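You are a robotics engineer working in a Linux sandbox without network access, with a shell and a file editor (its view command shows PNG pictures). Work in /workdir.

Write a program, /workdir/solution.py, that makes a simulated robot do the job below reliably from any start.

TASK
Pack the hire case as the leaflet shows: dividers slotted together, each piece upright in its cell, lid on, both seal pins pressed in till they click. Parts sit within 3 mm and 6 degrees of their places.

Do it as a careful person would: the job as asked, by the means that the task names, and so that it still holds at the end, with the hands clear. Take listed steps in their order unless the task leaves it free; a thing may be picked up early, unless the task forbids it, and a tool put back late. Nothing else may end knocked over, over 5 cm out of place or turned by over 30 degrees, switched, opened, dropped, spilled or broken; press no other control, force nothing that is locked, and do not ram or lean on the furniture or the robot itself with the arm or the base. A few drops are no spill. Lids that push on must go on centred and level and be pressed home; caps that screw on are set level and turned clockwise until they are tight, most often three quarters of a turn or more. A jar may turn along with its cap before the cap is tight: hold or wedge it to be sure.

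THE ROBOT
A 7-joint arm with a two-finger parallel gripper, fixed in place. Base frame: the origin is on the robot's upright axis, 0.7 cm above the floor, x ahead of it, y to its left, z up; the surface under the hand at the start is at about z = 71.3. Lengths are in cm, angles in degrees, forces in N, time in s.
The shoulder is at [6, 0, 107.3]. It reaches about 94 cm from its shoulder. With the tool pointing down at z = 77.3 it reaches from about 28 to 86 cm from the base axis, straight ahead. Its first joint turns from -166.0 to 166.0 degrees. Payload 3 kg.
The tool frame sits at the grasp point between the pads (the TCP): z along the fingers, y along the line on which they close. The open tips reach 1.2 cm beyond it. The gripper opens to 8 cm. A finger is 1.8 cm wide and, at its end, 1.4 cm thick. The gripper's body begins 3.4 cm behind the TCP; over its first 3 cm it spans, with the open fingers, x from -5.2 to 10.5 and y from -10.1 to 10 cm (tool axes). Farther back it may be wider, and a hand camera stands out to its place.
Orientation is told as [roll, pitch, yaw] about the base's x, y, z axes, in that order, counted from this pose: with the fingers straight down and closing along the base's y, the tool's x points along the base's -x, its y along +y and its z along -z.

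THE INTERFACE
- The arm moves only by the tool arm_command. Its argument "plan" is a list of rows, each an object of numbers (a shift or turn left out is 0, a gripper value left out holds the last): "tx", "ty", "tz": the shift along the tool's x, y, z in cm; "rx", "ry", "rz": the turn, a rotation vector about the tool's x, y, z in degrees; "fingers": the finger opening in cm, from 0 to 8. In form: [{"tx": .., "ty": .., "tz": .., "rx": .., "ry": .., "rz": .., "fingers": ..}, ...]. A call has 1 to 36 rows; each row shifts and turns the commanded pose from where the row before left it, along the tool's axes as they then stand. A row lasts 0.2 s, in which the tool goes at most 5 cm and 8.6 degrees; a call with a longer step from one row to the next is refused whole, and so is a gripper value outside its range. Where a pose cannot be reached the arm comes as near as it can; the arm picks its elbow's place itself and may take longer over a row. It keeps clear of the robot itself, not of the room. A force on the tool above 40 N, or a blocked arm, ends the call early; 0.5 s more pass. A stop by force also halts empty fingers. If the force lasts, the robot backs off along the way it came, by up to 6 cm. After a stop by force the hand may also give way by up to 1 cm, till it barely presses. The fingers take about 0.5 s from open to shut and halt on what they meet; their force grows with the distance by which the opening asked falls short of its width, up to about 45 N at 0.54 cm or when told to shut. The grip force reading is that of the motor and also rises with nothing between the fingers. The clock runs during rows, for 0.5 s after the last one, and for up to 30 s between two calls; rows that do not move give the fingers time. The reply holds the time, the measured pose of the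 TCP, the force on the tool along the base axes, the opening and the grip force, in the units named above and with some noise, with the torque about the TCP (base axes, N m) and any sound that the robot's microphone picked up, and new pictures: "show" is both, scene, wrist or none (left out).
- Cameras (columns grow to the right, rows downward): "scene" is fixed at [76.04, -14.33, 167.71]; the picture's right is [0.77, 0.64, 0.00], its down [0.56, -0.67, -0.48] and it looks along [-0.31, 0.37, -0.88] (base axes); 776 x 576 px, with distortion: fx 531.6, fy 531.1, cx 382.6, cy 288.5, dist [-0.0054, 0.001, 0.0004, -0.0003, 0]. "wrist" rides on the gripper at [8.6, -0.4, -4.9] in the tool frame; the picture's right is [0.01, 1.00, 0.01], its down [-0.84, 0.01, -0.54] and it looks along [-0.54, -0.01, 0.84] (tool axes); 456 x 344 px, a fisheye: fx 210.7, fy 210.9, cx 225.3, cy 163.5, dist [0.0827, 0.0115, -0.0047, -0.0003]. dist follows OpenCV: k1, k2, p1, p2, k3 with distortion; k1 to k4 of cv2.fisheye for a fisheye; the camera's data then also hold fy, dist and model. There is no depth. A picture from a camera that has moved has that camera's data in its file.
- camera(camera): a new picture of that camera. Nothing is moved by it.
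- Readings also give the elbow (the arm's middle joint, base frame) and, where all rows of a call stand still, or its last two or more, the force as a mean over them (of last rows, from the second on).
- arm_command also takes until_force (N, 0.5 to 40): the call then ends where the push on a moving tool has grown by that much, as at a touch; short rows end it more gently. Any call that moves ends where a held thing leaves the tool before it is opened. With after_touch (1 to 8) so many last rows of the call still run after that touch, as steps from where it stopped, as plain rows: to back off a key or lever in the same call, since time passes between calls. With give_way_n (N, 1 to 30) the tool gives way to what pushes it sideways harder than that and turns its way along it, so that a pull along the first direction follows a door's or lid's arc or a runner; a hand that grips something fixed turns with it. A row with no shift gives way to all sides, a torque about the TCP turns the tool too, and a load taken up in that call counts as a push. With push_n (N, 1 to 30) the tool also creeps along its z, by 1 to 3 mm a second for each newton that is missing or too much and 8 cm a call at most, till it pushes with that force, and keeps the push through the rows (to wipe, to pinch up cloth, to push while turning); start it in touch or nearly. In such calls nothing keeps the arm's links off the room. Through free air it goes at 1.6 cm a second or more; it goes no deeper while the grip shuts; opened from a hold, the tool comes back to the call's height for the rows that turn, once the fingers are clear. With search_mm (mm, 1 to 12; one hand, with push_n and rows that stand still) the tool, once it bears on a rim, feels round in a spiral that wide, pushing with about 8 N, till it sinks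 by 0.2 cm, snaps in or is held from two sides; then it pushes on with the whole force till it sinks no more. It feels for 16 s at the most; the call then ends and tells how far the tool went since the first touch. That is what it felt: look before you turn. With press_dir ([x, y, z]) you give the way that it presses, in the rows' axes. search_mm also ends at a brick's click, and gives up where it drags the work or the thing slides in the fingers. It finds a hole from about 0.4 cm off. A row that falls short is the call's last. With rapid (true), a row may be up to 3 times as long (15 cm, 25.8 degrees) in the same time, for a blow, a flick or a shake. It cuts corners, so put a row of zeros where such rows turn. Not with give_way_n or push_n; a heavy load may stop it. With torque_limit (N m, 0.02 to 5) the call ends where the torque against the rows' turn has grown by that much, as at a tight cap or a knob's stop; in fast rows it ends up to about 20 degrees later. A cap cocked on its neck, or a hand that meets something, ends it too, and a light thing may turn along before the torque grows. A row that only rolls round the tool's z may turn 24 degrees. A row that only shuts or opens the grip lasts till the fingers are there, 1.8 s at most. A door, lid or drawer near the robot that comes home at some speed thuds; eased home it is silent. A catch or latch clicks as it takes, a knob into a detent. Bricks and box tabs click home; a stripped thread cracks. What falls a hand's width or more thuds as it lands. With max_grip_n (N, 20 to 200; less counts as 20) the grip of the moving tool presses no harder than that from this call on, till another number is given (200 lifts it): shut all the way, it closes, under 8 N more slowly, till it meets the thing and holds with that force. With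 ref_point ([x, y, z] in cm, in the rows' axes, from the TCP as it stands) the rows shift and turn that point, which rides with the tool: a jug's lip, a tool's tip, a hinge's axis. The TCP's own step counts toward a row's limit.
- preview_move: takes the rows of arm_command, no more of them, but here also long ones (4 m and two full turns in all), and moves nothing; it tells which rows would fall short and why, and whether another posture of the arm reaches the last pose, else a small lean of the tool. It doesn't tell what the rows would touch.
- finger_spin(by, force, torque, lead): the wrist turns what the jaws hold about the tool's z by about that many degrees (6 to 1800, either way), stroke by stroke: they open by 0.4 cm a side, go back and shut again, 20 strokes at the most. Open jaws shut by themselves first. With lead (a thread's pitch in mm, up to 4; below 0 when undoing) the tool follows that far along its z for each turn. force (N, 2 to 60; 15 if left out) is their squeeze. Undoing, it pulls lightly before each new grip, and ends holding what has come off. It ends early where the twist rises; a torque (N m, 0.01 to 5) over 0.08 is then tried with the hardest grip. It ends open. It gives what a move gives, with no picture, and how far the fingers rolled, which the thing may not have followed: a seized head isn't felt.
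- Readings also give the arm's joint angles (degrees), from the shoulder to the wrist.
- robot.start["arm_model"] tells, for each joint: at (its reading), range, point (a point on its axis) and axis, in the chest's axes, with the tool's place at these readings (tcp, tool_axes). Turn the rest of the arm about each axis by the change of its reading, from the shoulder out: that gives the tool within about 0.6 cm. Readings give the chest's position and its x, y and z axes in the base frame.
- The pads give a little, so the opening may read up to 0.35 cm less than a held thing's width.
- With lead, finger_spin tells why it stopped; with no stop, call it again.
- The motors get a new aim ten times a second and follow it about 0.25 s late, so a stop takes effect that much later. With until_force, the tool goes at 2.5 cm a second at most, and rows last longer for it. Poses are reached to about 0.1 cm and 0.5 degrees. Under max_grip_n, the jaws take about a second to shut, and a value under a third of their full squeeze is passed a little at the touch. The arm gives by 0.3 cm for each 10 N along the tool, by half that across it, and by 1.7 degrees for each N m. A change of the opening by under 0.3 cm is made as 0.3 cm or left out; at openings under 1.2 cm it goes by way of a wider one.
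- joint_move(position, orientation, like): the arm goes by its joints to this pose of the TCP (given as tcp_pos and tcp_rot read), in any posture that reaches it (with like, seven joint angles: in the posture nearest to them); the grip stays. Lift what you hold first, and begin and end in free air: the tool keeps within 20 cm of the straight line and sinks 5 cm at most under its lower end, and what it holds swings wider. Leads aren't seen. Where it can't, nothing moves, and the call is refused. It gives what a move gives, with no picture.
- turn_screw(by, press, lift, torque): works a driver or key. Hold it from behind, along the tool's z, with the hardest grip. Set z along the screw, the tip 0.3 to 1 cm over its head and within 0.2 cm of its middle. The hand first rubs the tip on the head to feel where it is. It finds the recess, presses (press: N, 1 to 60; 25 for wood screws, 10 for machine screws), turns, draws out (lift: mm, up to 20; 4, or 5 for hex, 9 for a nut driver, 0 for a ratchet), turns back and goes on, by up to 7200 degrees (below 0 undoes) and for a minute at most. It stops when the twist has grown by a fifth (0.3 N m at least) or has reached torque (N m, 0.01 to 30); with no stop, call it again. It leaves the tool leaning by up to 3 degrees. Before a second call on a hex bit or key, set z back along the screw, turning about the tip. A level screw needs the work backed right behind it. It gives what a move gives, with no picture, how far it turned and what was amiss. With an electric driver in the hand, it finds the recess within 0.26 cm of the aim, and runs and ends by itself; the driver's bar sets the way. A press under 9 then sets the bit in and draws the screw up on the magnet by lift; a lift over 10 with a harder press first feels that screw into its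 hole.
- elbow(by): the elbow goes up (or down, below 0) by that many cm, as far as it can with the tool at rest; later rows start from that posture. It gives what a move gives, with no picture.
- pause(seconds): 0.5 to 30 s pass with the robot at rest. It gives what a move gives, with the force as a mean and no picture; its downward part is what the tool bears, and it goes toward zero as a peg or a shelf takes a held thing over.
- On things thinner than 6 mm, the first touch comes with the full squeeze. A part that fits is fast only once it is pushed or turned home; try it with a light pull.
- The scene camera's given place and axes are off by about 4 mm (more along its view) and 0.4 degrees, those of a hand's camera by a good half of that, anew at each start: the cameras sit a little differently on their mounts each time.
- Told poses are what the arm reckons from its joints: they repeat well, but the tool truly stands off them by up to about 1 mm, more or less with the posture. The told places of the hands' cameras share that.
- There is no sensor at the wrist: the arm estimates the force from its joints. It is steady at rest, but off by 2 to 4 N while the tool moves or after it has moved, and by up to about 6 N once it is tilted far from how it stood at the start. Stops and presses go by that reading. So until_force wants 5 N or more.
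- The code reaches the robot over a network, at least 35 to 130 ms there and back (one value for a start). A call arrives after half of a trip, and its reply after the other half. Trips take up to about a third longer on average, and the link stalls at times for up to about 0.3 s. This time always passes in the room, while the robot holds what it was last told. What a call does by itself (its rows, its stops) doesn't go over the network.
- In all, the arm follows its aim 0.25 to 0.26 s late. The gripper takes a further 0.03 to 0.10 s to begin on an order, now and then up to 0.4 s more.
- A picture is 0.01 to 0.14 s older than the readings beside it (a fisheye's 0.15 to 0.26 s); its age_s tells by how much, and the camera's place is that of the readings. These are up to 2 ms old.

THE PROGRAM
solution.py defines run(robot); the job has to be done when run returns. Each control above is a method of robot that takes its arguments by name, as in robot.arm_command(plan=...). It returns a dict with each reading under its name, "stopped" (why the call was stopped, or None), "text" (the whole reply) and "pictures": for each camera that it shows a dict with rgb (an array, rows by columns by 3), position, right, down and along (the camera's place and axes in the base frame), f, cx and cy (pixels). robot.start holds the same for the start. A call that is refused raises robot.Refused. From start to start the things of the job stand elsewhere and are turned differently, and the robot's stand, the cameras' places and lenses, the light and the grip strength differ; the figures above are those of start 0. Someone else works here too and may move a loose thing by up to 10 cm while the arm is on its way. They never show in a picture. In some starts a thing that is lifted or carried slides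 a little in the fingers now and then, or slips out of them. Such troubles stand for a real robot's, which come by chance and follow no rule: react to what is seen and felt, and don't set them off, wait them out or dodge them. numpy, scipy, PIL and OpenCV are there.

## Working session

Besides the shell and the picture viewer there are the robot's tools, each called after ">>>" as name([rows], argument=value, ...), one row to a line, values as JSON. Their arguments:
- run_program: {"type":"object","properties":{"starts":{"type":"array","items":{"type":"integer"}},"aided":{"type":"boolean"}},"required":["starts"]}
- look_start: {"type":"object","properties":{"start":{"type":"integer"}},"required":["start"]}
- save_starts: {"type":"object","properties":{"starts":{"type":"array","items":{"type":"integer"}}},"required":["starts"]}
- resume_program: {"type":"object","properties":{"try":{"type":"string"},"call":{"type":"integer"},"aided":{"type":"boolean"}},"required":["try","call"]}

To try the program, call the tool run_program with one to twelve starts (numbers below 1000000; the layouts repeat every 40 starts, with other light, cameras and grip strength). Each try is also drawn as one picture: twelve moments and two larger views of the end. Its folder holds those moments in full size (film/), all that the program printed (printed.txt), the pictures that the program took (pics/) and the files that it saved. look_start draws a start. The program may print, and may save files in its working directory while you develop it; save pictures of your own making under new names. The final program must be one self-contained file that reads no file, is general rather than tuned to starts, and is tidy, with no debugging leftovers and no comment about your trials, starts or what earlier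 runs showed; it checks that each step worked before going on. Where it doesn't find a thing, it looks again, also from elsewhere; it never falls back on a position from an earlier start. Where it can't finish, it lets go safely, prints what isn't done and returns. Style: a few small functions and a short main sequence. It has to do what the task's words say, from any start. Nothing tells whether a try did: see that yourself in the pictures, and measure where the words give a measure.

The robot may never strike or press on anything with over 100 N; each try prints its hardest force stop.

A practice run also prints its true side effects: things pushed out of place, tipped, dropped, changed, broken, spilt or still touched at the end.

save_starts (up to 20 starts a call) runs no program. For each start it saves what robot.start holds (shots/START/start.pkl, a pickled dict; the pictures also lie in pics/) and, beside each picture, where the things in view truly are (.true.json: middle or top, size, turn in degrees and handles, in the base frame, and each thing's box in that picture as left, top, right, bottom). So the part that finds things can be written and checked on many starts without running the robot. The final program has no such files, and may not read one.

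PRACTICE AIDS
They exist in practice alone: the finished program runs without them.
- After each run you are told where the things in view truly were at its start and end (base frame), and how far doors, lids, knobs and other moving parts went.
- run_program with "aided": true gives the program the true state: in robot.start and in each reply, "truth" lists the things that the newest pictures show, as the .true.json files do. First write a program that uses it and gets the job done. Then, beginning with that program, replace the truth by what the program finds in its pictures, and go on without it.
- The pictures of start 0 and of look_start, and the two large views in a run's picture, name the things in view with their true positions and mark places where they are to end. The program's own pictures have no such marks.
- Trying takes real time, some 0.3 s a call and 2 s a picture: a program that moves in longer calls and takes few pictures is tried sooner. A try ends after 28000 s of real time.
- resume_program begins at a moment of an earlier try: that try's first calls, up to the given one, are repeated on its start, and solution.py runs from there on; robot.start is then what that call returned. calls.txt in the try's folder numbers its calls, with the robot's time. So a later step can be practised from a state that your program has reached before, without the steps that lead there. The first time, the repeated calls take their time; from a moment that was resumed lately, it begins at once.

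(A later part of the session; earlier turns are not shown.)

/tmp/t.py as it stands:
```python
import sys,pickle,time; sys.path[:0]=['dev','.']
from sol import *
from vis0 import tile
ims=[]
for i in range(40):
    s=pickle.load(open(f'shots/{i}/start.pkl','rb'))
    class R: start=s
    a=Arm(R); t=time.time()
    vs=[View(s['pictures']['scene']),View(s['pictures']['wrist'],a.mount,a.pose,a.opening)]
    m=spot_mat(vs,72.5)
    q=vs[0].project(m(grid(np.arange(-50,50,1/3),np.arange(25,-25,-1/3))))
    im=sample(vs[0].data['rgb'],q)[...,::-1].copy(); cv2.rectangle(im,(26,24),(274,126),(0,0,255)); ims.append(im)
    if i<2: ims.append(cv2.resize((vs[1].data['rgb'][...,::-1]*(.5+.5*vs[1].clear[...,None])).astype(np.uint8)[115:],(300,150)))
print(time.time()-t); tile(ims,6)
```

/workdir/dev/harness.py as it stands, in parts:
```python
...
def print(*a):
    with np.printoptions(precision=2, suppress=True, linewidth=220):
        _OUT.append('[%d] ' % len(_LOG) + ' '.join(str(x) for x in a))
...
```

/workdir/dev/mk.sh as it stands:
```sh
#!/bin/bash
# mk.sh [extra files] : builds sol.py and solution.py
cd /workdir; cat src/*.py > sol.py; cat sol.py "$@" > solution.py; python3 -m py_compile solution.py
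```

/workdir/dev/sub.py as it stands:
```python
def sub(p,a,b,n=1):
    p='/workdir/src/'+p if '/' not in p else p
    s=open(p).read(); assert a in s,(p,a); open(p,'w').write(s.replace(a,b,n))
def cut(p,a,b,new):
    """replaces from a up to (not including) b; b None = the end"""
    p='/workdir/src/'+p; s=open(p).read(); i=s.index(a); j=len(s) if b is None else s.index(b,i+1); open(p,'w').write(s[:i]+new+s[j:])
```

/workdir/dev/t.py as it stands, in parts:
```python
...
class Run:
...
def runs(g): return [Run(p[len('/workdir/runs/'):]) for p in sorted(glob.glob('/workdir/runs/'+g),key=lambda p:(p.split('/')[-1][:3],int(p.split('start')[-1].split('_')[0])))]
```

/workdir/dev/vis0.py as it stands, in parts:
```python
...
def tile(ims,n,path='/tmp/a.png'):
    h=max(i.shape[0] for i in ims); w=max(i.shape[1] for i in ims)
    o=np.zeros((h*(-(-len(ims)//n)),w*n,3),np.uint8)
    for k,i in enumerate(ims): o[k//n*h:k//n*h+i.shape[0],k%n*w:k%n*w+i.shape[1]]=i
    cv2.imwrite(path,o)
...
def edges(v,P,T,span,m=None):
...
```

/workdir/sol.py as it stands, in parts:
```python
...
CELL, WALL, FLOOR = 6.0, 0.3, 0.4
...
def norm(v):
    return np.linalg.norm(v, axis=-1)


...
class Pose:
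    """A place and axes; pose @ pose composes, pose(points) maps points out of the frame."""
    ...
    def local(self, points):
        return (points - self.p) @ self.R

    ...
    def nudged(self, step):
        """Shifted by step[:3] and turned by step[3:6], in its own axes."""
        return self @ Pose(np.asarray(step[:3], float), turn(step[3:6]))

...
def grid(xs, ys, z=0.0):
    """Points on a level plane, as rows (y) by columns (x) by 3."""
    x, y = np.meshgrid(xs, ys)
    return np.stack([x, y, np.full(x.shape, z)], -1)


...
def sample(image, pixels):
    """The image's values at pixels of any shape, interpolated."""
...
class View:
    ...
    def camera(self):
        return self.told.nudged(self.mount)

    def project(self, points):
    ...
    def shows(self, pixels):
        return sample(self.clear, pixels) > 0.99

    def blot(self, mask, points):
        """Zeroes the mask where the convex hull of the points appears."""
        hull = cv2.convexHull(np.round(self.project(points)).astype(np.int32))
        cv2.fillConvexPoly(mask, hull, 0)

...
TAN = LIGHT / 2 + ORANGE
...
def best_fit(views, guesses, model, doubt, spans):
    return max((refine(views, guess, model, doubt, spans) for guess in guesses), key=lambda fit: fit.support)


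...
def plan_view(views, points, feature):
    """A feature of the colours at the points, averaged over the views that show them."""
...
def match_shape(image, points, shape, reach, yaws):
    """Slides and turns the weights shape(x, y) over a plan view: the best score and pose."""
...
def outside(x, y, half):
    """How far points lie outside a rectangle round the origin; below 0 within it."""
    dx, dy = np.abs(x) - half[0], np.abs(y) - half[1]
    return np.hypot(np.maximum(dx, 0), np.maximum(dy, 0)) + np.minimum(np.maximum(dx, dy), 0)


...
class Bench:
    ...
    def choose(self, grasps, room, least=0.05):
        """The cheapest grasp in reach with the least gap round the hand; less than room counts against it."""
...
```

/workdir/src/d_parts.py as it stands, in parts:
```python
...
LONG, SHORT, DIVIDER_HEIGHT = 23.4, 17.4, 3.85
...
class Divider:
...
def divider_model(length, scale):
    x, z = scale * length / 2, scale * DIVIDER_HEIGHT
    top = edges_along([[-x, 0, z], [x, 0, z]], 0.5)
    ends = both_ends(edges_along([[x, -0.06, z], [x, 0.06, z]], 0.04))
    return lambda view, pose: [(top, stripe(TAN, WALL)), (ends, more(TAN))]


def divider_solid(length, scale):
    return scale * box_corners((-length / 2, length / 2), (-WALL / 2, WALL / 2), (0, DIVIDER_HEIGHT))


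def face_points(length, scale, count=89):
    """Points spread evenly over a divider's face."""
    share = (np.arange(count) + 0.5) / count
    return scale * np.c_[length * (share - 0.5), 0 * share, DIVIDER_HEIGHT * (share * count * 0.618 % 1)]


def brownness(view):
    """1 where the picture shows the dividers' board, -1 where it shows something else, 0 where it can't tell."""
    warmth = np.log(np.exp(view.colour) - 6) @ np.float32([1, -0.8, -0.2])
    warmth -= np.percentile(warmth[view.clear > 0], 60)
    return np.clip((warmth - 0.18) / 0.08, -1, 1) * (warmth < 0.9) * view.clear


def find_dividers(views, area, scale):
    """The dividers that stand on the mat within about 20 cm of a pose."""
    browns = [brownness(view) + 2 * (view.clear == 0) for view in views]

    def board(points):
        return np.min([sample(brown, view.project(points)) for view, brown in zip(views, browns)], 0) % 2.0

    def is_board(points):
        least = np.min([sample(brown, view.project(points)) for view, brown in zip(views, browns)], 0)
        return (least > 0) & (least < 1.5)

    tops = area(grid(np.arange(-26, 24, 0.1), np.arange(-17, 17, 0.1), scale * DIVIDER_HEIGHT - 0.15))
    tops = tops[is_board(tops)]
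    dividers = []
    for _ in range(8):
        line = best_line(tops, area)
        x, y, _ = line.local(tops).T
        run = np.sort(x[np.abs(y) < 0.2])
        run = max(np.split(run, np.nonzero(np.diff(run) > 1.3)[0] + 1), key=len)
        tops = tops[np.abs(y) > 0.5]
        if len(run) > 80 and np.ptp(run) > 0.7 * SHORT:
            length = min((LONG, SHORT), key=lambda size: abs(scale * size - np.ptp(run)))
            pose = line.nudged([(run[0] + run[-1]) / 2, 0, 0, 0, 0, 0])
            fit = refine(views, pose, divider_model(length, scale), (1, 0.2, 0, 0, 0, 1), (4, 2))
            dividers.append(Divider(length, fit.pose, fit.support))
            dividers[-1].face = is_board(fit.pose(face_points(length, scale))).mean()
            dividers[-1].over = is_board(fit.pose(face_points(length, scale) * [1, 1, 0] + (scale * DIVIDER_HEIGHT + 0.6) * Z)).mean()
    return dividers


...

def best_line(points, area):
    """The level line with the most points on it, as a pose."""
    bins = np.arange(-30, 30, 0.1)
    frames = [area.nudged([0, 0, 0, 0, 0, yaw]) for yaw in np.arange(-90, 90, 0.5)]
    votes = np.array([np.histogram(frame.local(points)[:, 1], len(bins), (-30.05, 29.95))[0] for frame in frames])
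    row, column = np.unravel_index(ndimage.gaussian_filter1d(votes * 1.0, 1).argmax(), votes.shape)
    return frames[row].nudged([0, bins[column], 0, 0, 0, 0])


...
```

View /tmp/a.png

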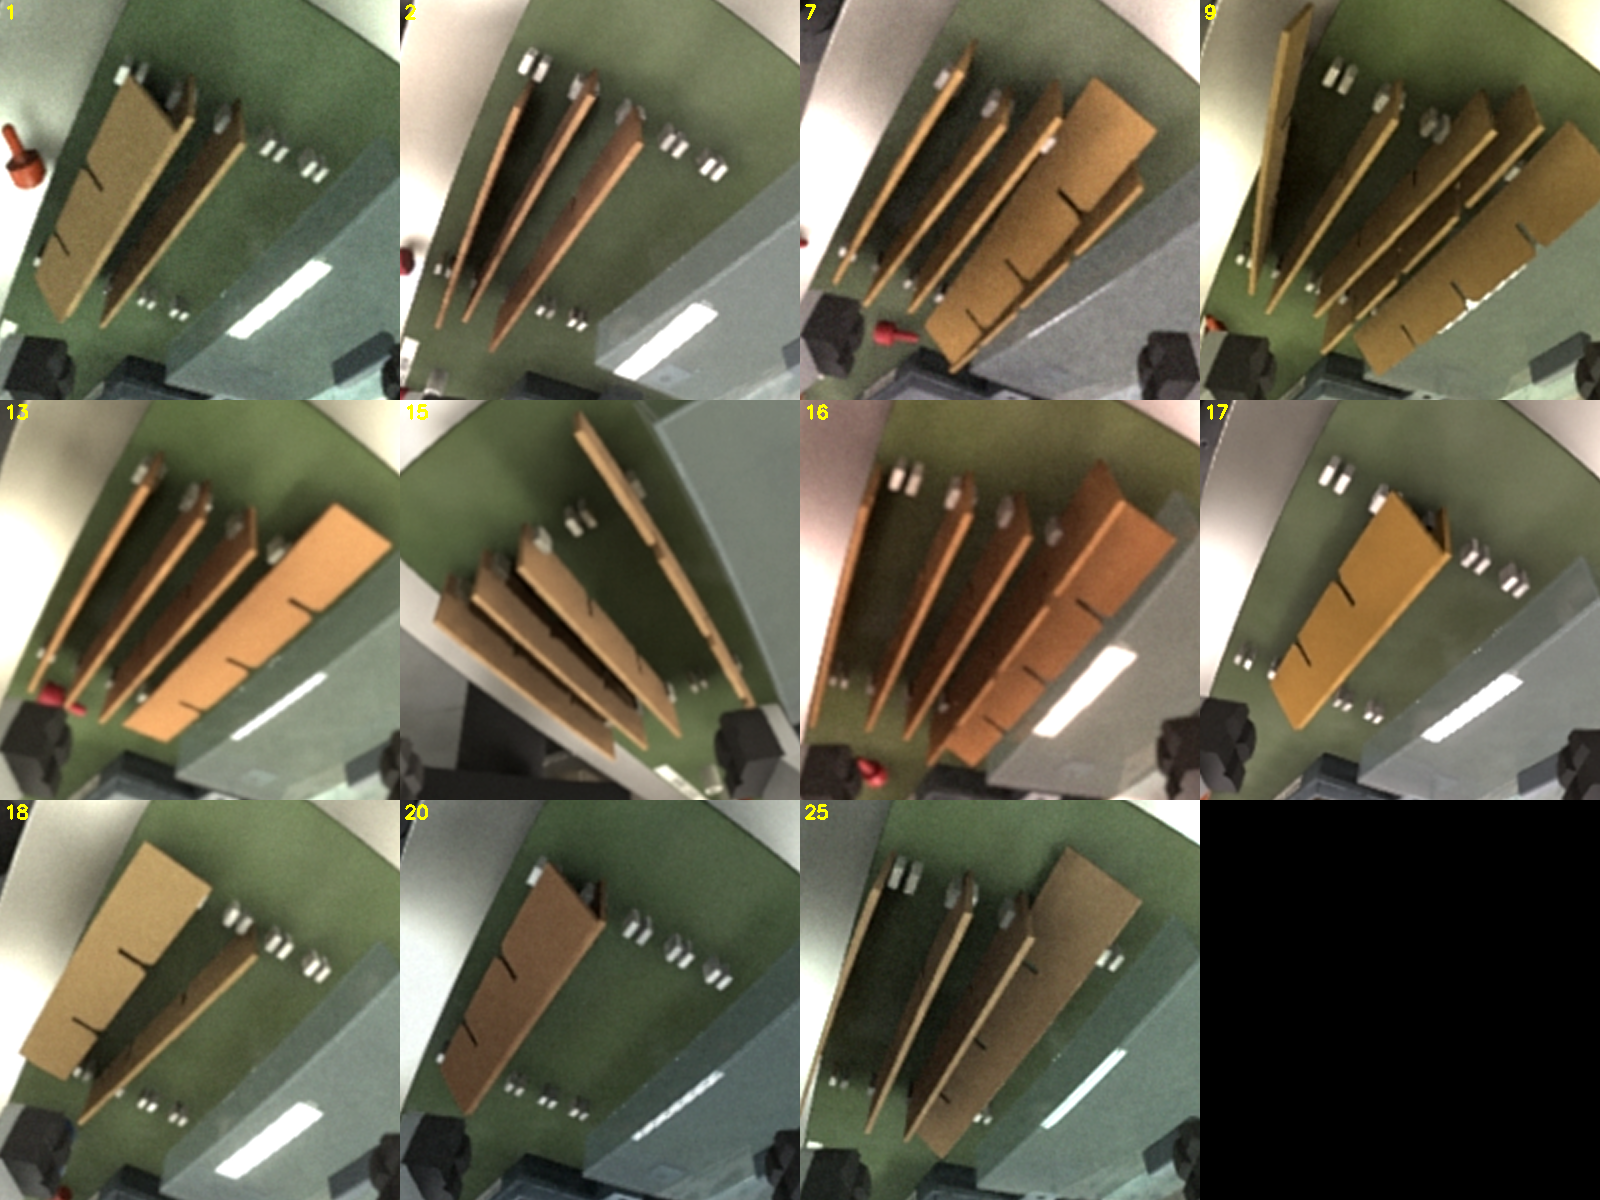

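```bash
cd /workdir
cat > /tmp/e.py <<'E'
exec(open('/workdir/dev/sub.py').read())
cut('d_parts.py','def find_dividers','def best_line','''def board_share(browns, views, points):
    """The share of the points at which the views show board."""
    seen = np.array([sample(brown, view.project(points)) for view, brown in zip(views, browns)])
    return np.sum(seen > 0.3) / max(np.sum(np.abs(seen) > 0.3), len(points))


def streaks(colours, shown):
    """Thin, bright, brown lines."""
    image = cv2.GaussianBlur(colours @ TAN, (0, 0), 0.6)
    return np.tanh(cv2.morphologyEx(image, cv2.MORPH_TOPHAT, np.ones((9, 9))) / 0.35)


def find_dividers(views, area, scale):
    """The dividers that stand on edge within about 20 cm of a pose, by their top edges."""
    points = area(grid(np.arange(-26, 26, 0.1), np.arange(-17, 17, 0.1), scale * DIVIDER_HEIGHT))
    image, browns = plan_view(views, points, streaks), [brownness(view) for view in views]
    bright = points[(image > 0.25) & (image > 1.25 * cv2.blur(image, (7, 7)))]
    xs, dividers = np.arange(-30, 30, 0.1), []
    for _ in range(8):
        line = best_line(bright, area)
        bright = bright[np.abs(line.local(bright)[:, 1]) > 0.4]
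        top = line(grid(xs, [0], scale * DIVIDER_HEIGHT - 0.15)[0])
        seen = np.array([sample(brown, view.project(top)) for view, brown in zip(views, browns)])
        run = xs[(seen.min(0) > -0.5) & (seen.max(0) > 0)]
        run = max(np.split(run, np.nonzero(np.diff(run) > 1.3)[0] + 1), key=len)
        if len(run) > 7 * SHORT:
            length = min((LONG, SHORT), key=lambda size: abs(scale * size - np.ptp(run)))
            middles = np.linspace(run[0] + scale * length / 2, run[-1] - scale * length / 2, 3)
            guesses = [line.nudged([x, 0, 0, 0, 0, 0]) for x in middles]
            fit = best_fit(views, guesses, divider_model(length, scale), (1, 0.2, 0, 0, 0, 1), (4, 2))
            dividers.append(Divider(length, fit.pose, fit.support))
            dividers[-1].dbg = np.ptp(run) / scale, board_share(browns, views, fit.pose(face_points(length, scale)))  #D
    return [divider for divider in dividers if divider.support > 0.4]


def unexplained(view, dividers, scale):
    """The brownness of a picture without the board that belongs to the known dividers."""
    brown, mask = brownness(view), np.ones_like(view.clear)
    for divider in dividers:
        for x in (np.arange(8) - 3.5) * divider.length / 8:
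            view.blot(mask, divider.pose(divider_solid(divider.length / 8, scale) + scale * x * X))
    return np.minimum(brown, cv2.erode(mask, np.ones((7, 7))))


def spot_stray(views, area, known, scale):
    """Roughly where a divider lies that isn't one of the known ones, or None."""
    def shape(x, y):
        out = outside(x, y, (scale * SHORT / 2, 1.0))
        return np.where(out < 0, 1.0, -0.05 * (out < 2))

    points = grid(*[np.arange(-30, 30, 0.4)] * 2, 2.5)
    image = np.mean([sample(unexplained(view, known, scale).clip(0), view.project(area(points))) for view in views], 0)
    score, pose = match_shape(image, points, shape, 12, range(0, 180, 3))
    print("  stray score", round(float(score), 2))  #D
    return area @ pose if score > 0.1 else None


def slot_contrast(views, pose, length, scale):
    """How plainly the slots show: in a long divider's upper half, or in a short one's lower half."""
    xs, zs = ((-CELL, 0, CELL), np.arange(2.5, 3.6, 0.2)) if length == LONG else ((-3, 3), np.arange(0.3, 1.4, 0.2))
    points = pose(scale * grid(np.add.outer(xs, np.arange(-0.9, 1, 0.1)).ravel(), zs)[..., [0, 2, 1]])
    strips = [sample(view.colour, view.project(points)).reshape(len(zs), len(xs), -1, 3) for view in views]
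    return np.sum(np.std(np.median(strips, 1), 2))


def fit_stray(views, middle, known, length, scale):
    """The divider, in any attitude, that covers the most unexplained board and the least else."""
    browns = [cv2.blur(unexplained(view, known, scale), (3, 3)) for view in views]
    down = -scale * DIVIDER_HEIGHT / 2 * Z
    face = face_points(length, scale) + down

    def attitudes(steps):
        return middle(steps[:, :3]), middle.R @ Rotation.from_euler("xyz", steps[:, 3:], degrees=True).as_matrix()

    def cover(steps):
        places, axes = attitudes(steps)
        points, total = places[:, None] + face @ axes.transpose(0, 2, 1), 0
        for view, brown in zip(views, browns):
            rays = (points - view.camera.p) @ axes
            areas = np.abs(rays) @ [0, DIVIDER_HEIGHT, 2 * WALL] / norm(rays) ** 3
            total = total + np.sum(areas * sample(brown, view.project(points)), 1)
        return total

    random, spread = np.random.default_rng(0), np.array([2, 1.5, 1.5, 60, 2, 3])
    steps = spread * random.normal(size=(1500, 6))
    for share in np.geomspace(0.4, 0.02, 14):
        best = steps[np.argsort(-cover(steps))[:20]]
        steps = np.vstack([best, np.repeat(best, 12, 0) + share * spread * random.normal(size=(240, 6))])
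    pose = Pose(*(values[0] for values in attitudes(steps)))
    ways = [pose.nudged([0, 0, 0, roll, 0, 0]) @ Pose(down) for roll in (0, 180)]
    pose = max(ways, key=lambda way: slot_contrast(views, way, length, scale))
    print("  stray cover", length, (cover(steps[:1]) * length).round(2), np.round([slot_contrast(views, way, length, scale) for way in ways], 2))  #D
    return Divider(length, pose, board_share(browns, views, pose(face - down)))


''')
E
python3 /tmp/e.py; dev/mk.sh dev/harness.py
cat > dev/ts.py <<'E'
exec(open('/workdir/dev/t.py').read())
def show(r,D): return [(d.length,*r.case.local(d.pose.p)[:2].round(1).tolist(),*np.round([d.support,*d.dbg],2).tolist()) for d in D]
for r in runs('01[2-7]*'):
    js=[j for j in r.idx if 'survey_store' in r.L[j][3]]
    for k in range(0,min(len(js),12),4):
        V=[r.view(j) for j in js[k:k+4]]; s=r.scale
        area=r.case.nudged([-30*s,-14*s,0,0,0,0])
        D=find_dividers(V[1:],area,s)
        print(r.path[-11:],js[k],' '.join('%s %.1f,%.1f s%.2f L%.1f f%.2f |'%('L' if a[0]>20 else 'S',*a[1:]) for a in sorted(show(r,D),key=lambda a:a[2])))
E
python3 dev/ts.py
```

```text
/012_start0 16 S -29.4,-18.8 s1.00 L17.1 f1.00 | S -27.7,-17.3 s1.00 L17.1 f1.00 | S -29.4,-13.8 s1.00 L17.2 f0.99 | L -29.4,-11.3 s0.95 L23.0 f0.99 | L -29.4,-8.8 s0.94 L23.2 f0.98 |
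/012_start1 16 S -28.4,-18.9 s0.98 L17.1 f0.99 | S -29.4,-16.4 s1.00 L17.2 f0.99 | S -29.4,-13.9 s1.00 L17.3 f0.98 | L -27.7,-11.7 s0.97 L23.0 f0.99 | L -29.3,-8.9 s0.95 L23.3 f0.98 |
/012_start3 16 S -31.5,-20.2 s0.81 L17.2 f0.99 | S -31.5,-17.5 s1.00 L17.3 f1.00 | S -31.5,-14.8 s1.00 L17.4 f0.99 | L -31.5,-12.1 s0.97 L23.3 f0.99 | L -31.5,-9.4 s0.95 L23.3 f0.99 |
/012_start4 16 S -29.6,-19.0 s0.66 L16.9 f0.81 | S -29.6,-16.5 s1.00 L16.8 f0.99 | S -28.7,-14.7 s1.00 L16.9 f0.99 | L -29.9,-12.3 s0.97 L22.9 f1.00 | L -29.6,-9.0 s0.95 L23.0 f0.97 |
/014_start0 16 S -29.4,-18.8 s1.00 L17.1 f0.99 | S -27.7,-17.3 s1.00 L17.1 f1.00 | S -29.4,-13.8 s1.00 L17.1 f1.00 | L -29.3,-11.3 s0.96 L23.0 f0.99 | L -29.3,-8.8 s0.92 L23.1 f0.98 |
/014_start4 16 S -29.6,-16.5 s1.00 L16.9 f0.99 | S -28.8,-14.7 s1.00 L16.9 f0.99 | L -29.9,-12.3 s0.96 L22.9 f0.99 | L -29.6,-8.9 s0.95 L22.9 f0.97 |
/014_start5 16 S -27.8,-19.9 s0.82 L17.3 f0.99 | S -30.6,-16.9 s1.00 L17.2 f1.00 |
/014_start5 113 S -26.7,-20.1 s0.74 L16.8 f0.99 |
/014_start5 170 S -25.8,-20.1 s0.84 L17.3 f0.99 | S -5.6,0.2 s0.96 L17.1 f0.97 |
/014_start6 16 S -32.2,-21.3 s1.00 L17.3 f0.98 |
/014_start6 100 S -32.2,-21.3 s0.96 L17.3 f0.98 | S -6.1,-0.1 s0.96 L17.2 f0.96 |
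/014_start6 107 S -32.2,-21.3 s0.96 L17.2 f0.98 | S -6.1,-0.1 s0.96 L17.1 f0.96 |
/015_start4 16 S -29.6,-16.5 s1.00 L16.9 f0.97 | S -28.7,-14.8 s1.00 L17.2 f1.00 | L -29.9,-12.4 s0.95 L22.9 f0.99 | L -29.6,-9.0 s0.93 L22.9 f0.96 |
/015_start5 16 S -27.8,-19.9 s0.82 L17.2 f1.00 | S -30.6,-17.0 s1.00 L17.2 f1.00 | S -31.9,-13.9 s0.96 L16.9 f0.99 | L -30.5,-11.8 s0.96 L23.3 f1.00 | L -30.5,-9.2 s0.95 L23.2 f0.98 |
/015_start6 16 S -32.2,-21.3 s0.95 L17.2 f0.99 | S -31.3,-17.4 s1.00 L17.3 f0.99 | S -31.3,-14.8 s1.00 L17.4 f0.99 | L -31.3,-12.1 s0.96 L23.1 f1.00 | L -31.3,-9.4 s0.93 L23.1 f0.98 |
015_start10 16 S -31.4,-20.2 s0.93 L17.0 f0.97 | S -31.5,-17.5 s1.00 L17.0 f0.97 | S -31.4,-14.8 s1.00 L17.1 f0.97 | L -31.1,-11.2 s0.96 L23.1 f0.98 | L -31.4,-9.4 s0.96 L22.9 f0.97 |
015_start10 23 S -31.4,-17.5 s1.00 L16.9 f0.98 | S -31.4,-14.8 s1.00 L17.1 f0.97 | L -31.1,-11.2 s0.96 L23.1 f0.98 | L -31.4,-9.5 s0.96 L23.1 f0.95 |
015_start10 30 S -31.4,-17.5 s1.00 L17.0 f0.98 | S -31.4,-14.8 s1.00 L17.1 f0.97 | L -31.1,-11.2 s0.96 L23.1 f0.98 | L -31.5,-9.4 s0.97 L23.1 f0.96 |
015_start19 16 S -28.9,-19.9 s0.90 L17.4 f0.98 | S -32.2,-17.3 s1.00 L17.4 f0.99 | S -31.3,-14.6 s1.00 L17.4 f0.98 | L -31.3,-12.0 s0.95 L23.3 f1.00 | S -34.4,-12.0 s0.89 L16.4 f1.00 | L -31.3,-9.3 s0.95 L23.2 f0.98 |
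015_start22 16 S -29.8,-19.2 s0.76 L17.1 f0.98 | S -29.8,-16.6 s1.00 L17.3 f0.98 | S -29.8,-14.1 s1.00 L17.3 f0.98 | L -29.8,-11.6 s0.96 L23.0 f1.00 | L -29.8,-9.0 s0.95 L23.1 f0.97 |
/016_start3 16 S -31.5,-20.2 s0.81 L17.2 f0.98 | S -31.5,-17.5 s1.00 L17.3 f0.99 | S -31.5,-14.8 s1.00 L17.4 f0.98 | L -31.5,-12.1 s0.95 L23.3 f1.00 | L -31.5,-9.5 s0.94 L23.2 f0.98 |
/016_start3 118 S -31.8,-14.8 s0.53 L17.0 f0.88 | S -5.9,0.2 s0.98 L15.9 f0.88 |
/016_start3 128 S -31.8,-14.8 s0.53 L17.1 f0.89 | S -5.9,0.2 s0.95 L16.4 f0.88 |
/016_start8 16 S -29.3,-16.4 s1.00 L17.2 f0.99 | S -29.3,-13.9 s1.00 L17.2 f0.98 | L -29.2,-11.4 s0.94 L23.0 f0.99 | L -29.2,-8.9 s0.95 L23.1 f0.99 |
/016_start8 75 S -29.3,-16.4 s0.99 L17.1 f1.00 | S -29.3,-13.9 s1.00 L17.2 f0.98 | L -29.2,-11.2 s0.50 L23.4 f0.94 |
/016_start8 82 S -29.3,-16.4 s1.00 L17.2 f0.99 | S -29.3,-13.9 s1.00 L17.2 f0.98 | S -32.3,-11.0 s0.61 L17.1 f0.89 |
016_start10 16 S -31.4,-17.5 s1.00 L17.0 f0.97 | S -31.4,-14.8 s1.00 L17.1 f0.97 | L -31.1,-11.2 s0.96 L23.0 f0.98 | L -31.4,-9.5 s0.95 L23.0 f0.98 |
016_start10 27 S -31.4,-17.5 s0.99 L16.9 f0.97 | S -31.4,-14.8 s0.99 L17.0 f0.98 | L -31.1,-11.2 s0.95 L23.0 f0.98 | L -35.5,-9.4 s0.94 L22.9 f0.98 |
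016_start12 16 S -32.3,-19.4 s0.89 L17.3 f1.00 | S -30.8,-17.2 s1.00 L17.5 f0.99 | S -29.7,-15.0 s1.00 L17.4 f1.00 | L -30.8,-11.9 s0.95 L23.3 f1.00 | L -30.3,-9.8 s0.96 L23.3 f0.99 |
016_start21 16 S -28.8,-18.8 s0.97 L17.4 f1.00 | S -30.7,-17.0 s1.00 L17.3 f1.00 | S -30.6,-14.4 s1.00 L17.5 f0.99 | L -30.6,-11.8 s0.96 L23.2 f1.00 | L -30.6,-9.2 s0.94 L23.3 f0.99 |
016_start21 90 S -28.8,-18.8 s0.87 L17.4 f1.00 | S -34.7,-17.0 s1.00 L17.4 f1.00 |
016_start22 16 S -29.9,-19.1 s0.80 L17.2 f0.97 | S -29.9,-16.6 s1.00 L17.2 f0.98 | S -29.9,-14.0 s1.00 L17.4 f0.97 | L -29.9,-11.5 s0.97 L23.1 f1.00 | L -29.8,-9.0 s0.95 L23.1 f0.96 |
016_start23 16 S -29.0,-19.1 s0.88 L17.0 f0.98 | S -29.6,-16.5 s1.00 L17.0 f0.99 | S -29.6,-14.0 s1.00 L17.2 f0.98 | L -29.6,-11.4 s0.94 L23.1 f0.99 | L -28.9,-7.7 s0.93 L23.1 f0.98 |
016_start24 16 S -31.3,-17.4 s1.00 L17.2 f0.99 | S -31.2,-14.8 s0.99 L17.4 f0.98 | L -30.3,-11.2 s0.95 L23.2 f0.99 | L -31.3,-9.5 s0.93 L23.2 f0.99 |
016_start24 27 S -31.3,-17.4 s1.00 L17.2 f0.99 | S -31.3,-14.7 s1.00 L17.4 f0.98 | L -30.3,-11.1 s0.96 L23.3 f0.99 | L -35.3,-9.4 s0.89 L23.3 f1.00 |
016_start24 40 S -31.3,-17.4 s1.00 L17.2 f0.99 | S -31.2,-14.8 s1.00 L17.4 f0.98 | L -30.3,-11.1 s0.91 L25.4 f0.99 | L -35.3,-9.5 s0.92 L23.2 f0.99 |
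016_start27 16 S -29.7,-19.1 s0.72 L17.3 f0.99 | S -29.7,-16.6 s1.00 L17.3 f0.99 | S -29.6,-14.0 s1.00 L17.4 f0.98 | L -29.4,-10.7 s0.98 L23.2 f0.98 | L -29.6,-9.0 s0.94 L23.1 f0.99 |
016_start27 27 S -29.7,-19.1 s0.83 L17.3 f1.00 | S -29.7,-16.6 s1.00 L17.3 f0.99 | S -29.6,-14.0 s1.00 L17.4 f0.98 | L -29.4,-10.7 s0.99 L23.4 f0.98 | L -33.6,-9.0 s0.93 L23.1 f1.00 |
016_start37 16 S -31.4,-19.9 s0.96 L17.2 f0.99 | S -29.2,-16.3 s1.00 L17.2 f0.99 | S -29.2,-13.8 s1.00 L17.2 f0.98 | L -29.1,-11.3 s0.96 L23.2 f1.00 | L -29.1,-8.8 s0.95 L23.2 f0.99 |
016_start37 55 S -31.3,-19.9 s0.95 L17.2 f0.99 | S -29.2,-16.2 s1.00 L17.2 f0.99 | S -29.1,-13.7 s1.00 L17.2 f0.98 |
016_start37 62 S -31.4,-19.8 s0.95 L17.1 f1.00 | S -29.2,-16.2 s1.00 L17.2 f0.99 | S -29.2,-13.7 s1.00 L17.2 f0.97 |
/017_start1 16 S -28.4,-18.9 s0.98 L17.1 f0.99 | S -29.3,-16.4 s1.00 L17.2 f0.98 | S -29.4,-13.9 s1.00 L17.3 f0.98 | L -27.6,-11.7 s0.95 L23.1 f1.00 | L -29.3,-8.9 s0.93 L23.2 f0.98 |
/017_start2 16 S -28.1,-18.8 s0.97 L17.2 f1.00 | S -30.0,-16.8 s1.00 L17.3 f0.99 | S -30.0,-14.2 s1.00 L17.5 f0.98 | L -30.0,-11.7 s0.95 L23.3 f1.00 | L -30.0,-9.1 s0.95 L23.3 f0.98 |
/017_start7 16 S -30.7,-17.0 s1.00 L17.0 f0.98 | S -32.3,-14.8 s0.97 L17.0 f1.00 | L -30.7,-11.8 s0.96 L23.0 f0.99 | L -28.9,-9.0 s0.96 L23.1 f0.98 |
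/017_start9 16 S -30.1,-16.7 s1.00 L16.9 f0.97 | S -31.8,-13.5 s1.00 L17.1 f0.99 | L -30.0,-11.6 s0.93 L22.9 f0.99 | L -30.0,-9.1 s0.93 L22.9 f0.95 |
017_start11 16 S -33.1,-20.9 s0.84 L17.1 f0.99 | S -31.4,-17.3 s1.00 L17.1 f1.00 | S -31.4,-14.6 s1.00 L17.2 f1.00 | L -32.4,-11.8 s0.94 L23.2 f0.99 | L -31.4,-9.3 s0.80 L23.1 f0.97 |
017_start11 46 S -33.1,-20.9 s0.84 L17.2 f0.99 | S -31.4,-17.3 s1.00 L17.2 f1.00 | S -31.4,-14.6 s0.96 L17.1 f0.99 | L -35.4,-9.3 s0.71 L23.1 f0.98 |
017_start11 57 S -31.4,-17.3 s0.86 L17.1 f1.00 | S -31.4,-14.6 s0.75 L17.1 f0.99 | L -39.4,-9.3 s0.66 L20.5 f0.98 |
017_start13 16 S -29.7,-19.1 s0.70 L17.3 f1.00 | S -29.8,-16.6 s0.96 L17.4 f0.99 | S -29.8,-14.0 s0.98 L17.5 f1.00 | L -29.7,-11.5 s0.96 L23.5 f1.00 | L -29.7,-9.0 s0.94 L23.5 f0.99 |
017_start15 16 S -31.3,-20.2 s0.83 L17.1 f0.99 | S -31.3,-17.5 s1.00 L17.1 f0.99 | S -31.3,-14.8 s1.00 L17.4 f0.98 | L -31.3,-12.2 s0.95 L23.2 f1.00 | L -31.3,-9.5 s0.95 L23.2 f0.99 |
017_start16 16 S -28.3,-20.1 s1.00 L17.0 f1.00 | S -29.5,-16.5 s1.00 L17.3 f0.98 | S -29.4,-14.0 s0.99 L17.5 f0.99 | L -29.4,-11.5 s0.98 L23.3 f1.00 | L -28.7,-9.4 s0.93 L23.3 f0.99 |
017_start17 16 S -31.0,-20.0 s0.75 L17.3 f0.99 | S -31.0,-17.3 s1.00 L17.3 f0.99 | S -31.0,-14.7 s1.00 L17.4 f0.99 | L -29.9,-13.0 s0.91 L23.2 f1.00 | L -31.0,-9.4 s0.80 L23.3 f0.98 |
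017_start18 16 S -29.7,-16.6 s1.00 L17.1 f0.99 | S -28.8,-14.2 s1.00 L17.3 f1.00 | L -29.7,-11.5 s0.96 L23.1 f0.99 | L -29.7,-9.0 s0.94 L23.1 f0.97 |
017_start20 16 S -29.8,-19.1 s0.79 L17.4 f0.98 | S -29.8,-16.5 s1.00 L17.5 f0.99 | S -27.6,-13.4 s1.00 L17.4 f0.99 | L -29.8,-11.5 s0.96 L23.3 f1.00 | L -29.8,-8.9 s0.94 L23.4 f0.98 |
017_start25 16 S -30.6,-21.2 s0.84 L17.1 f0.98 | S -31.0,-17.2 s1.00 L17.2 f0.97 | S -30.9,-14.6 s1.00 L17.2 f0.98 | L -31.0,-11.9 s0.93 L23.0 f1.00 | L -31.0,-9.3 s0.92 L23.2 f0.97 |
```

```bash
cd /workdir && cat > /tmp/e.py <<'E'
exec(open('/workdir/dev/sub.py').read())
cut('d_parts.py','def find_dividers','def unexplained','''def find_dividers(views, area, scale):
    """The dividers that stand on edge within about 20 cm of a pose, by their top edges."""
    points = area(grid(np.arange(-26, 26, 0.1), np.arange(-17, 17, 0.1), scale * DIVIDER_HEIGHT))
    image = plan_view(views, points, streaks)
    brown = np.max([sample(brownness(view), view.project(points - 0.15 * Z)) for view in views], 0)
    bright = points[(image > 0.25) & (image > 1.25 * cv2.blur(image, (7, 7))) & (brown > 0)]
    dividers = []
    for _ in range(8):
        line = best_line(bright, area)
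        x, y, _ = line.local(bright).T
        run = np.sort(x[np.abs(y) < 0.2])
        run = max(np.split(run, np.nonzero(np.diff(run) > 1.3)[0] + 1), key=len)
        bright = bright[np.abs(y) > 0.5]
        if len(run) > 80 and np.ptp(run) > 0.7 * SHORT:
            length = min((LONG, SHORT), key=lambda size: abs(scale * size - np.ptp(run)))
            middles = np.linspace(run[0] + scale * length / 2, run[-1] - scale * length / 2, 3)
            guesses = [line.nudged([x, 0, 0, 0, 0, 0]) for x in middles]
            fit = best_fit(views, guesses, divider_model(length, scale), (1, 0.2, 0, 0, 0, 1), (4, 2))
            dividers.append(Divider(length, fit.pose, fit.support))
            dividers[-1].dbg = np.ptp(run) / scale, board_share([brownness(v) for v in views], views, fit.pose(face_points(length, scale)))  #D
    return [divider for divider in dividers if divider.support > 0.4]


''')
E
python3 /tmp/e.py; dev/mk.sh dev/harness.py
cat > dev/ts.py <<'E'
exec(open('/workdir/dev/t.py').read())
def show(r,D): return [(d.length,*r.case.local(d.pose.p)[:2].round(1).tolist(),*np.round([d.support,*d.dbg],2).tolist()) for d in D]
for r in runs('01[2-7]*'):
    js=[j for j in r.idx if 'survey_store' in r.L[j][3]]
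    for k in range(0,min(len(js),12),4):
        V=[r.view(j) for j in js[k:k+4]]; s=r.scale
        area=r.case.nudged([-30*s,-14*s,0,0,0,0])
        D=find_dividers(V[1:],area,s); sol.print=lambda *a:print(*a[1:],end=' ')
        spot_stray(V[1:],area,D,s)
        print(r.path[-11:],js[k],''.join(sorted('L' if d.length>20 else 'S' for d in D)),' '.join('%s %.1f,%.1f s%.2f L%.1f f%.2f |'%('L' if a[0]>20 else 'S',*a[1:]) for a in sorted(show(r,D),key=lambda a:a[2]) if abs(a[4]-a[0])>.7 or a[5]<.95 or a[3]<.7))
E
python3 dev/ts.py
```

```text
0.0 /012_start0 16 LLSSS 
0.09 /012_start1 16 LLSSS 
0.33 /012_start3 16 LLSSS 
0.28 /012_start4 16 LLSSS S -29.6,-19.0 s0.66 L16.9 f0.81 |
0.0 /014_start0 16 LLSSS 
0.28 /014_start4 16 LLSSS S -29.6,-19.0 s0.68 L16.9 f0.78 |
0.25 /014_start5 16 LLSSS S -32.0,-13.9 s0.75 L17.5 f0.74 | L -30.6,-11.7 s0.73 L23.3 f0.72 | L -30.6,-9.1 s0.64 L23.2 f0.66 |
0.65 /014_start5 113 SS S -30.6,-17.0 s0.43 L17.1 f0.43 |
0.79 /014_start5 170 S 
0.41 /014_start6 16 LLSS S -31.3,-17.4 s0.82 L17.2 f0.76 | S -31.3,-14.8 s0.76 L17.3 f0.72 | L -31.3,-12.1 s0.69 L23.2 f0.70 | L -31.3,-9.5 s0.65 L23.2 f0.66 |
0.62 /014_start6 100  
0.62 /014_start6 107  
0.19 /015_start4 16 LLSSS S -29.6,-19.1 s0.78 L16.9 f0.94 |
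0.32 /015_start5 16 LLSSS 
0.09 /015_start6 16 LLSSS 
0.16 015_start10 16 LLSSS 
0.15 015_start10 23 LLSSS 
0.15 015_start10 30 LLSSS 
0.23 015_start19 16 LLSSS 
0.14 015_start22 16 LLSSS 
0.22 /016_start3 16 LLSSS 
0.49 /016_start3 118 S S -31.8,-14.8 s0.53 L17.7 f0.88 |
0.49 /016_start3 128 S S -31.8,-14.8 s0.53 L16.6 f0.89 |
0.14 /016_start8 16 LLSSS 
0.4 /016_start8 75 SSSS S -32.2,-11.2 s0.60 L18.8 f0.97 |
0.39 /016_start8 82 SSSS S -32.1,-11.2 s0.60 L18.7 f0.97 |
0.16 016_start10 16 LLSSS 
0.16 016_start10 27 LLSSS 
0.25 016_start12 16 LLSSS 
0.21 016_start21 16 LLSSS 
0.75 016_start21 90 SS 
0.14 016_start22 16 LLSSS 
0.21 016_start23 16 LLSSS 
0.15 016_start24 16 LLSSS 
0.15 016_start24 27 LSSSS S -32.2,-9.4 s0.94 L19.4 f0.98 |
0.15 016_start24 40 LSSSS S -32.2,-9.5 s0.94 L19.4 f0.98 |
0.15 016_start27 16 LLSSS 
0.15 016_start27 27 LLSSS 
0.41 016_start37 16 LLSS 
0.73 016_start37 55 SS 
0.73 016_start37 62 SS 
0.07 /017_start1 16 LLSSS 
0.11 /017_start2 16 LLSSS 
0.14 /017_start7 16 LLSSS 
0.33 /017_start9 16 LLSS 
0.13 017_start11 16 LLSSS 
0.17 017_start11 46 LSSS 
0.16 017_start11 57 SSSS S -36.3,-9.3 s0.66 L18.4 f0.99 |
0.07 017_start13 16 LLSSS 
0.04 017_start15 16 LLSSS 
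0.14 017_start16 16 LLSSS 
0.07 017_start17 16 LLSSS 
0.17 017_start18 16 LLSSS 
0.08 017_start20 16 LLSSS 
0.02 017_start25 16 LLSSS 
```

```bash
cd /workdir && cat > /tmp/q.py <<'E'
exec(open('/workdir/dev/t.py').read())
ims=[]
for n,k in (('016_start37',0),('016_start24',4),('017_start9',0),('012_start3',0)):
    r=Run(n); js=[j for j in r.idx if 'survey_store' in r.L[j][3]]
    V=[r.view(j) for j in js[k:k+4]][1:]; s=r.scale
    for v in V:
        im=v.data['rgb'][...,::-1].copy(); b=brownness(v)
        m=np.uint8(b>0); e=m-cv2.erode(m,np.ones((3,3))); im[e>0]=(255,0,255)
        ims.append(cv2.resize(im,None,fx=1.15,fy=1.15))
tile(ims,3)
E
python3 /tmp/q.py
```

```text
(no output)
```

View /tmp/a.png

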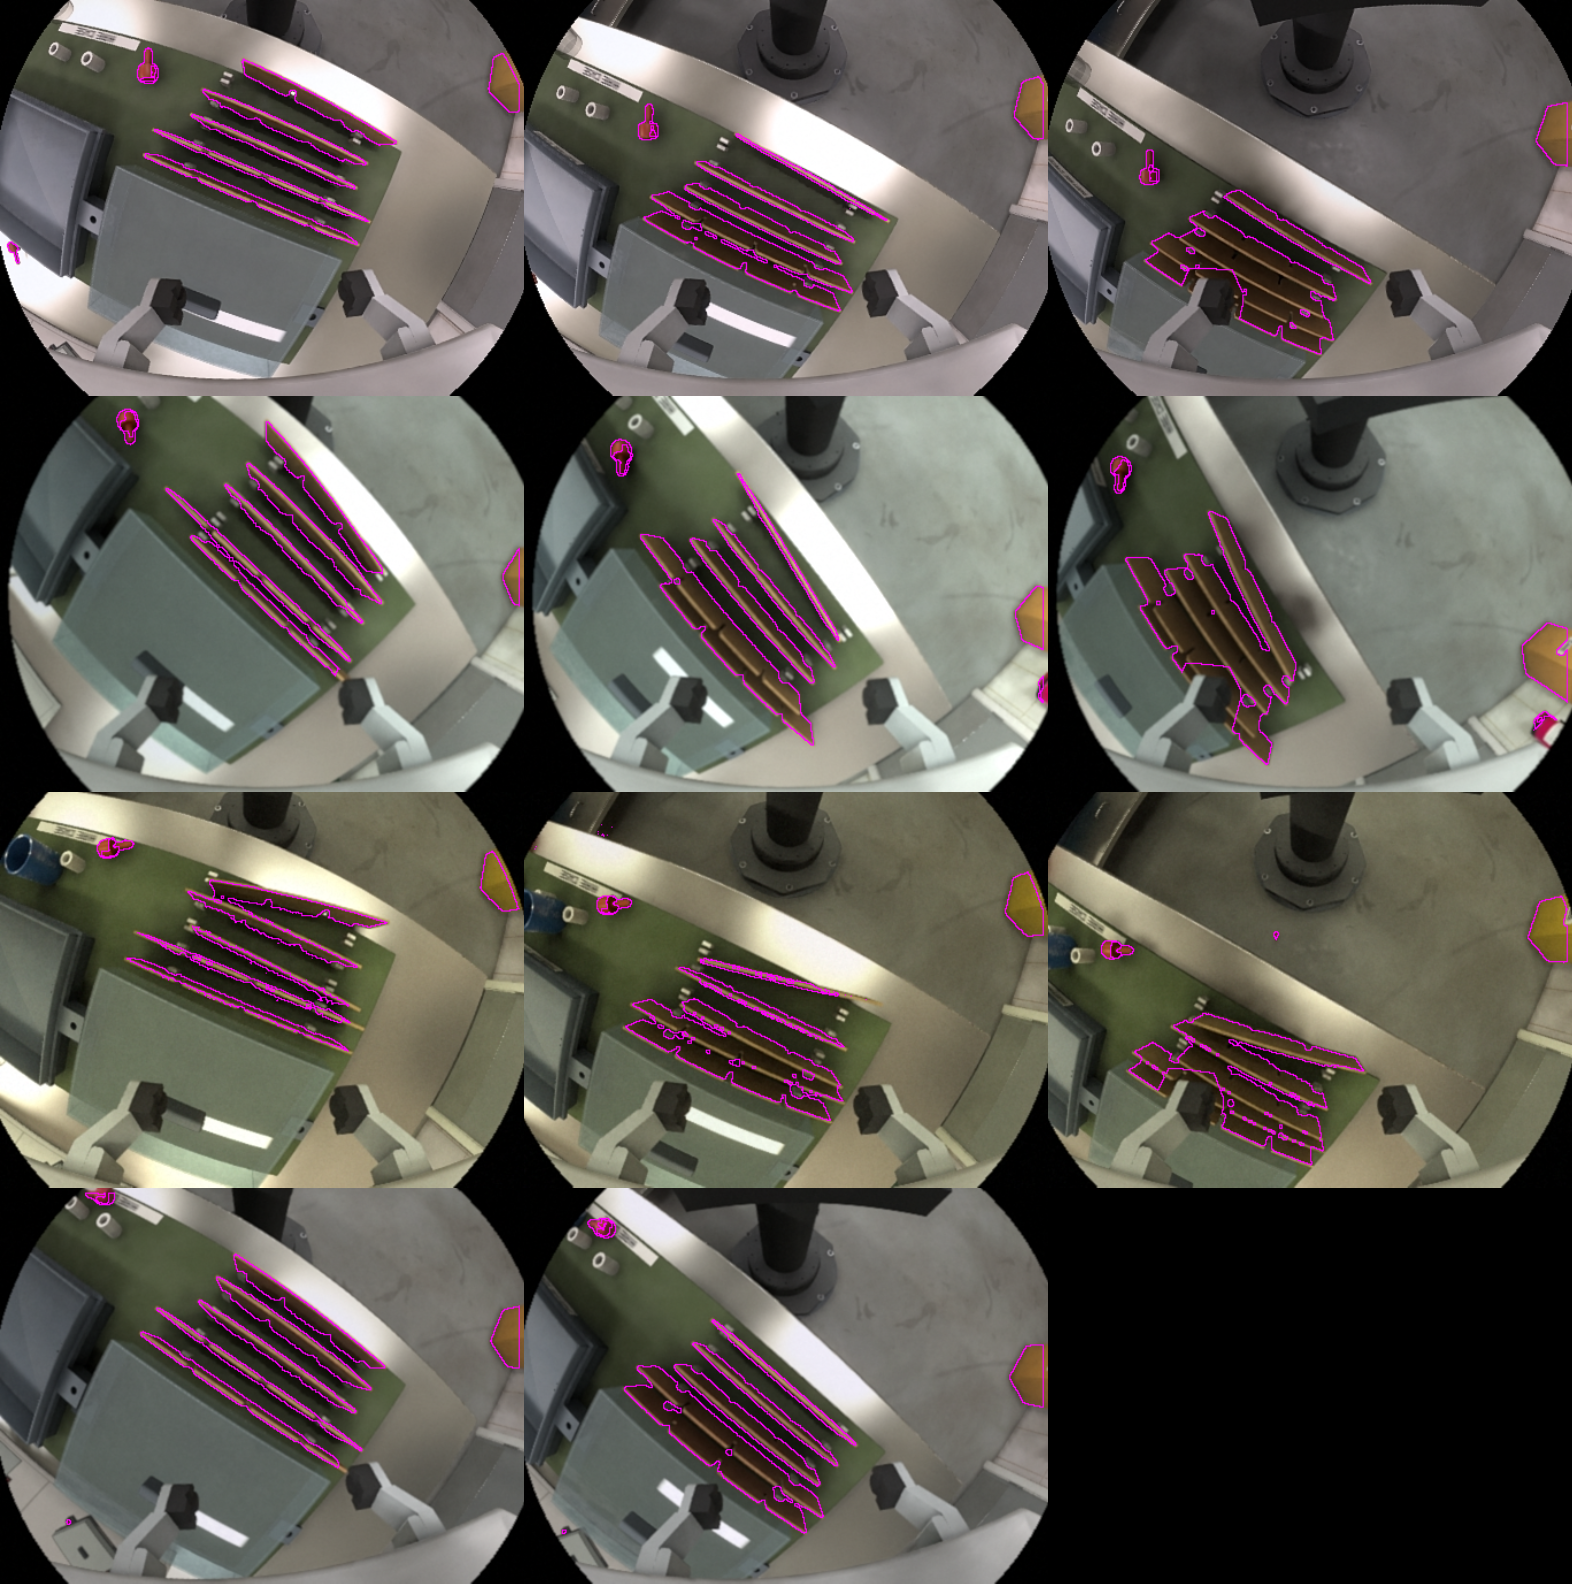

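```bash
cd /workdir && cat > /tmp/e.py <<'E'
exec(open('/workdir/dev/sub.py').read())
cut('d_parts.py','def streaks','    dividers = []','''def streaks(view, points):
    """A plan view of thin, bright, brown lines."""
    tan, pixels = view.colour @ TAN, view.project(points)
    dimmed = np.minimum(tan, np.percentile(tan[view.clear > 0], 30) + cv2.blur(brownness(view), (3, 3)) + 1)
    image = cv2.GaussianBlur(sample(cv2.blur(dimmed, (3, 3)), pixels), (0, 0), 0.6)
    return np.ma.array(np.tanh(cv2.morphologyEx(image, cv2.MORPH_TOPHAT, np.ones((9, 9))) / 0.35), mask=~view.shows(pixels))


def find_dividers(views, area, scale):
    """The dividers that stand on edge within about 20 cm of a pose, by their top edges."""
    points = area(grid(np.arange(-26, 20, 0.1), np.arange(-17, 17, 0.1), scale * DIVIDER_HEIGHT))
    image = np.ma.mean(np.ma.stack([streaks(view, points) for view in views]), 0).filled(0)
    bright = points[(image > 0.35) & (image > 1.2 * cv2.blur(image, (7, 7)))]
''')
sub('d_parts.py',"image = np.mean([sample(unexplained","image = np.median([sample(unexplained")
E
python3 /tmp/e.py; dev/mk.sh dev/harness.py
sed -i "s/runs('01\[2-7\]\*')/runs('01[5-7]*')/" dev/ts.py
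python3 dev/ts.py
```

```text
0.03 /015_start4 16 LLSSS S -29.6,-19.1 s0.78 L17.3 f0.94 |
0.32 /015_start5 16 LLSSS 
0.06 /015_start6 16 LLSSS 
0.16 015_start10 16 LLSSS 
0.16 015_start10 23 LLSSS 
0.16 015_start10 30 LLSSS 
0.3 015_start19 16 LLSSS 
0.14 015_start22 16 LLSSS 
0.18 /016_start3 16 LLSSS 
0.69 /016_start3 118 S S -31.8,-14.8 s0.53 L12.0 f0.88 |
0.69 /016_start3 128 S S -31.8,-14.8 s0.53 L13.5 f0.89 |
0.06 /016_start8 16 LLSSS 
0.43 /016_start8 75 SSSS S -32.2,-11.2 s0.59 L19.1 f0.97 |
0.42 /016_start8 82 SSSS S -32.1,-11.2 s0.60 L18.8 f0.97 |
0.16 016_start10 16 LLSSS 
0.16 016_start10 27 LSSSS S -32.3,-9.4 s0.90 L19.2 f0.96 |
0.33 016_start12 16 LLSSS 
0.18 016_start21 16 LLSSS 
0.75 016_start21 90 SS 
0.15 016_start22 16 LLSSS 
0.2 016_start23 16 LLSSS 
0.13 016_start24 16 LLSSS 
0.16 016_start24 27 LSSSS S -32.2,-9.4 s0.94 L18.5 f0.98 |
0.17 016_start24 40 LSSSS S -32.2,-9.5 s0.94 L18.6 f0.98 |
0.14 016_start27 16 LLSSS 
0.14 016_start27 27 LSSSS S -30.6,-9.0 s0.93 L19.9 f0.99 |
0.21 016_start37 16 LLSSS 
0.84 016_start37 55 SSS 
0.84 016_start37 62 SSS 
0.05 /017_start1 16 LLSSS 
0.09 /017_start2 16 LLSSS 
0.12 /017_start7 16 LLSSS 
0.11 /017_start9 16 LLSSS 
0.0 017_start11 16 LLSSS 
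0.62 017_start11 46 SSS 
0.2 017_start11 57 SSSS S -36.3,-9.3 s0.66 L13.4 f0.99 |
0.05 017_start13 16 LLSSS 
0.0 017_start15 16 LLSSS 
0.13 017_start16 16 LLSSS 
0.05 017_start17 16 LLSSS 
0.18 017_start18 16 LLSSS 
0.07 017_start20 16 LLSSS 
0.0 017_start25 16 LLSSS 
```

```bash
cd /workdir && cat > /tmp/q.py <<'E'
exec(open('/workdir/dev/t.py').read())
ims=[]
for n,k in (('016_start24',4),('016_start12',0),('016_start21',4),('017_start11',4)):
    r=Run(n); js=[j for j in r.idx if 'survey_store' in r.L[j][3]]
    V=[r.view(j) for j in js[k:k+4]][1:]; s=r.scale;area=r.case.nudged([-30*s,-14*s,0,0,0,0])
    points = area(grid(np.arange(-26, 24, 0.1), np.arange(-17, 17, 0.1), s * DIVIDER_HEIGHT))
    image = np.ma.mean(np.ma.stack([streaks(view, points) for view in V]), 0).filled(0)
    b=(image > 0.35) & (image > 1.2 * cv2.blur(image, (7, 7)))
    im=np.uint8(np.dstack([image]*3)*255); im[b]=(0,0,255); ims.append(im)
    D=find_dividers(V,area,s)
    ims.append(np.uint8(np.dstack([sample(unexplained(v,D,s).clip(0),v.project(points-1.3*Z)) for v in V])*255))
    ims.append(sample(V[0].data['rgb'],V[0].project(points))[...,::-1].copy())
tile(ims,3)
E
python3 /tmp/q.py
```

```text
(no output)
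```

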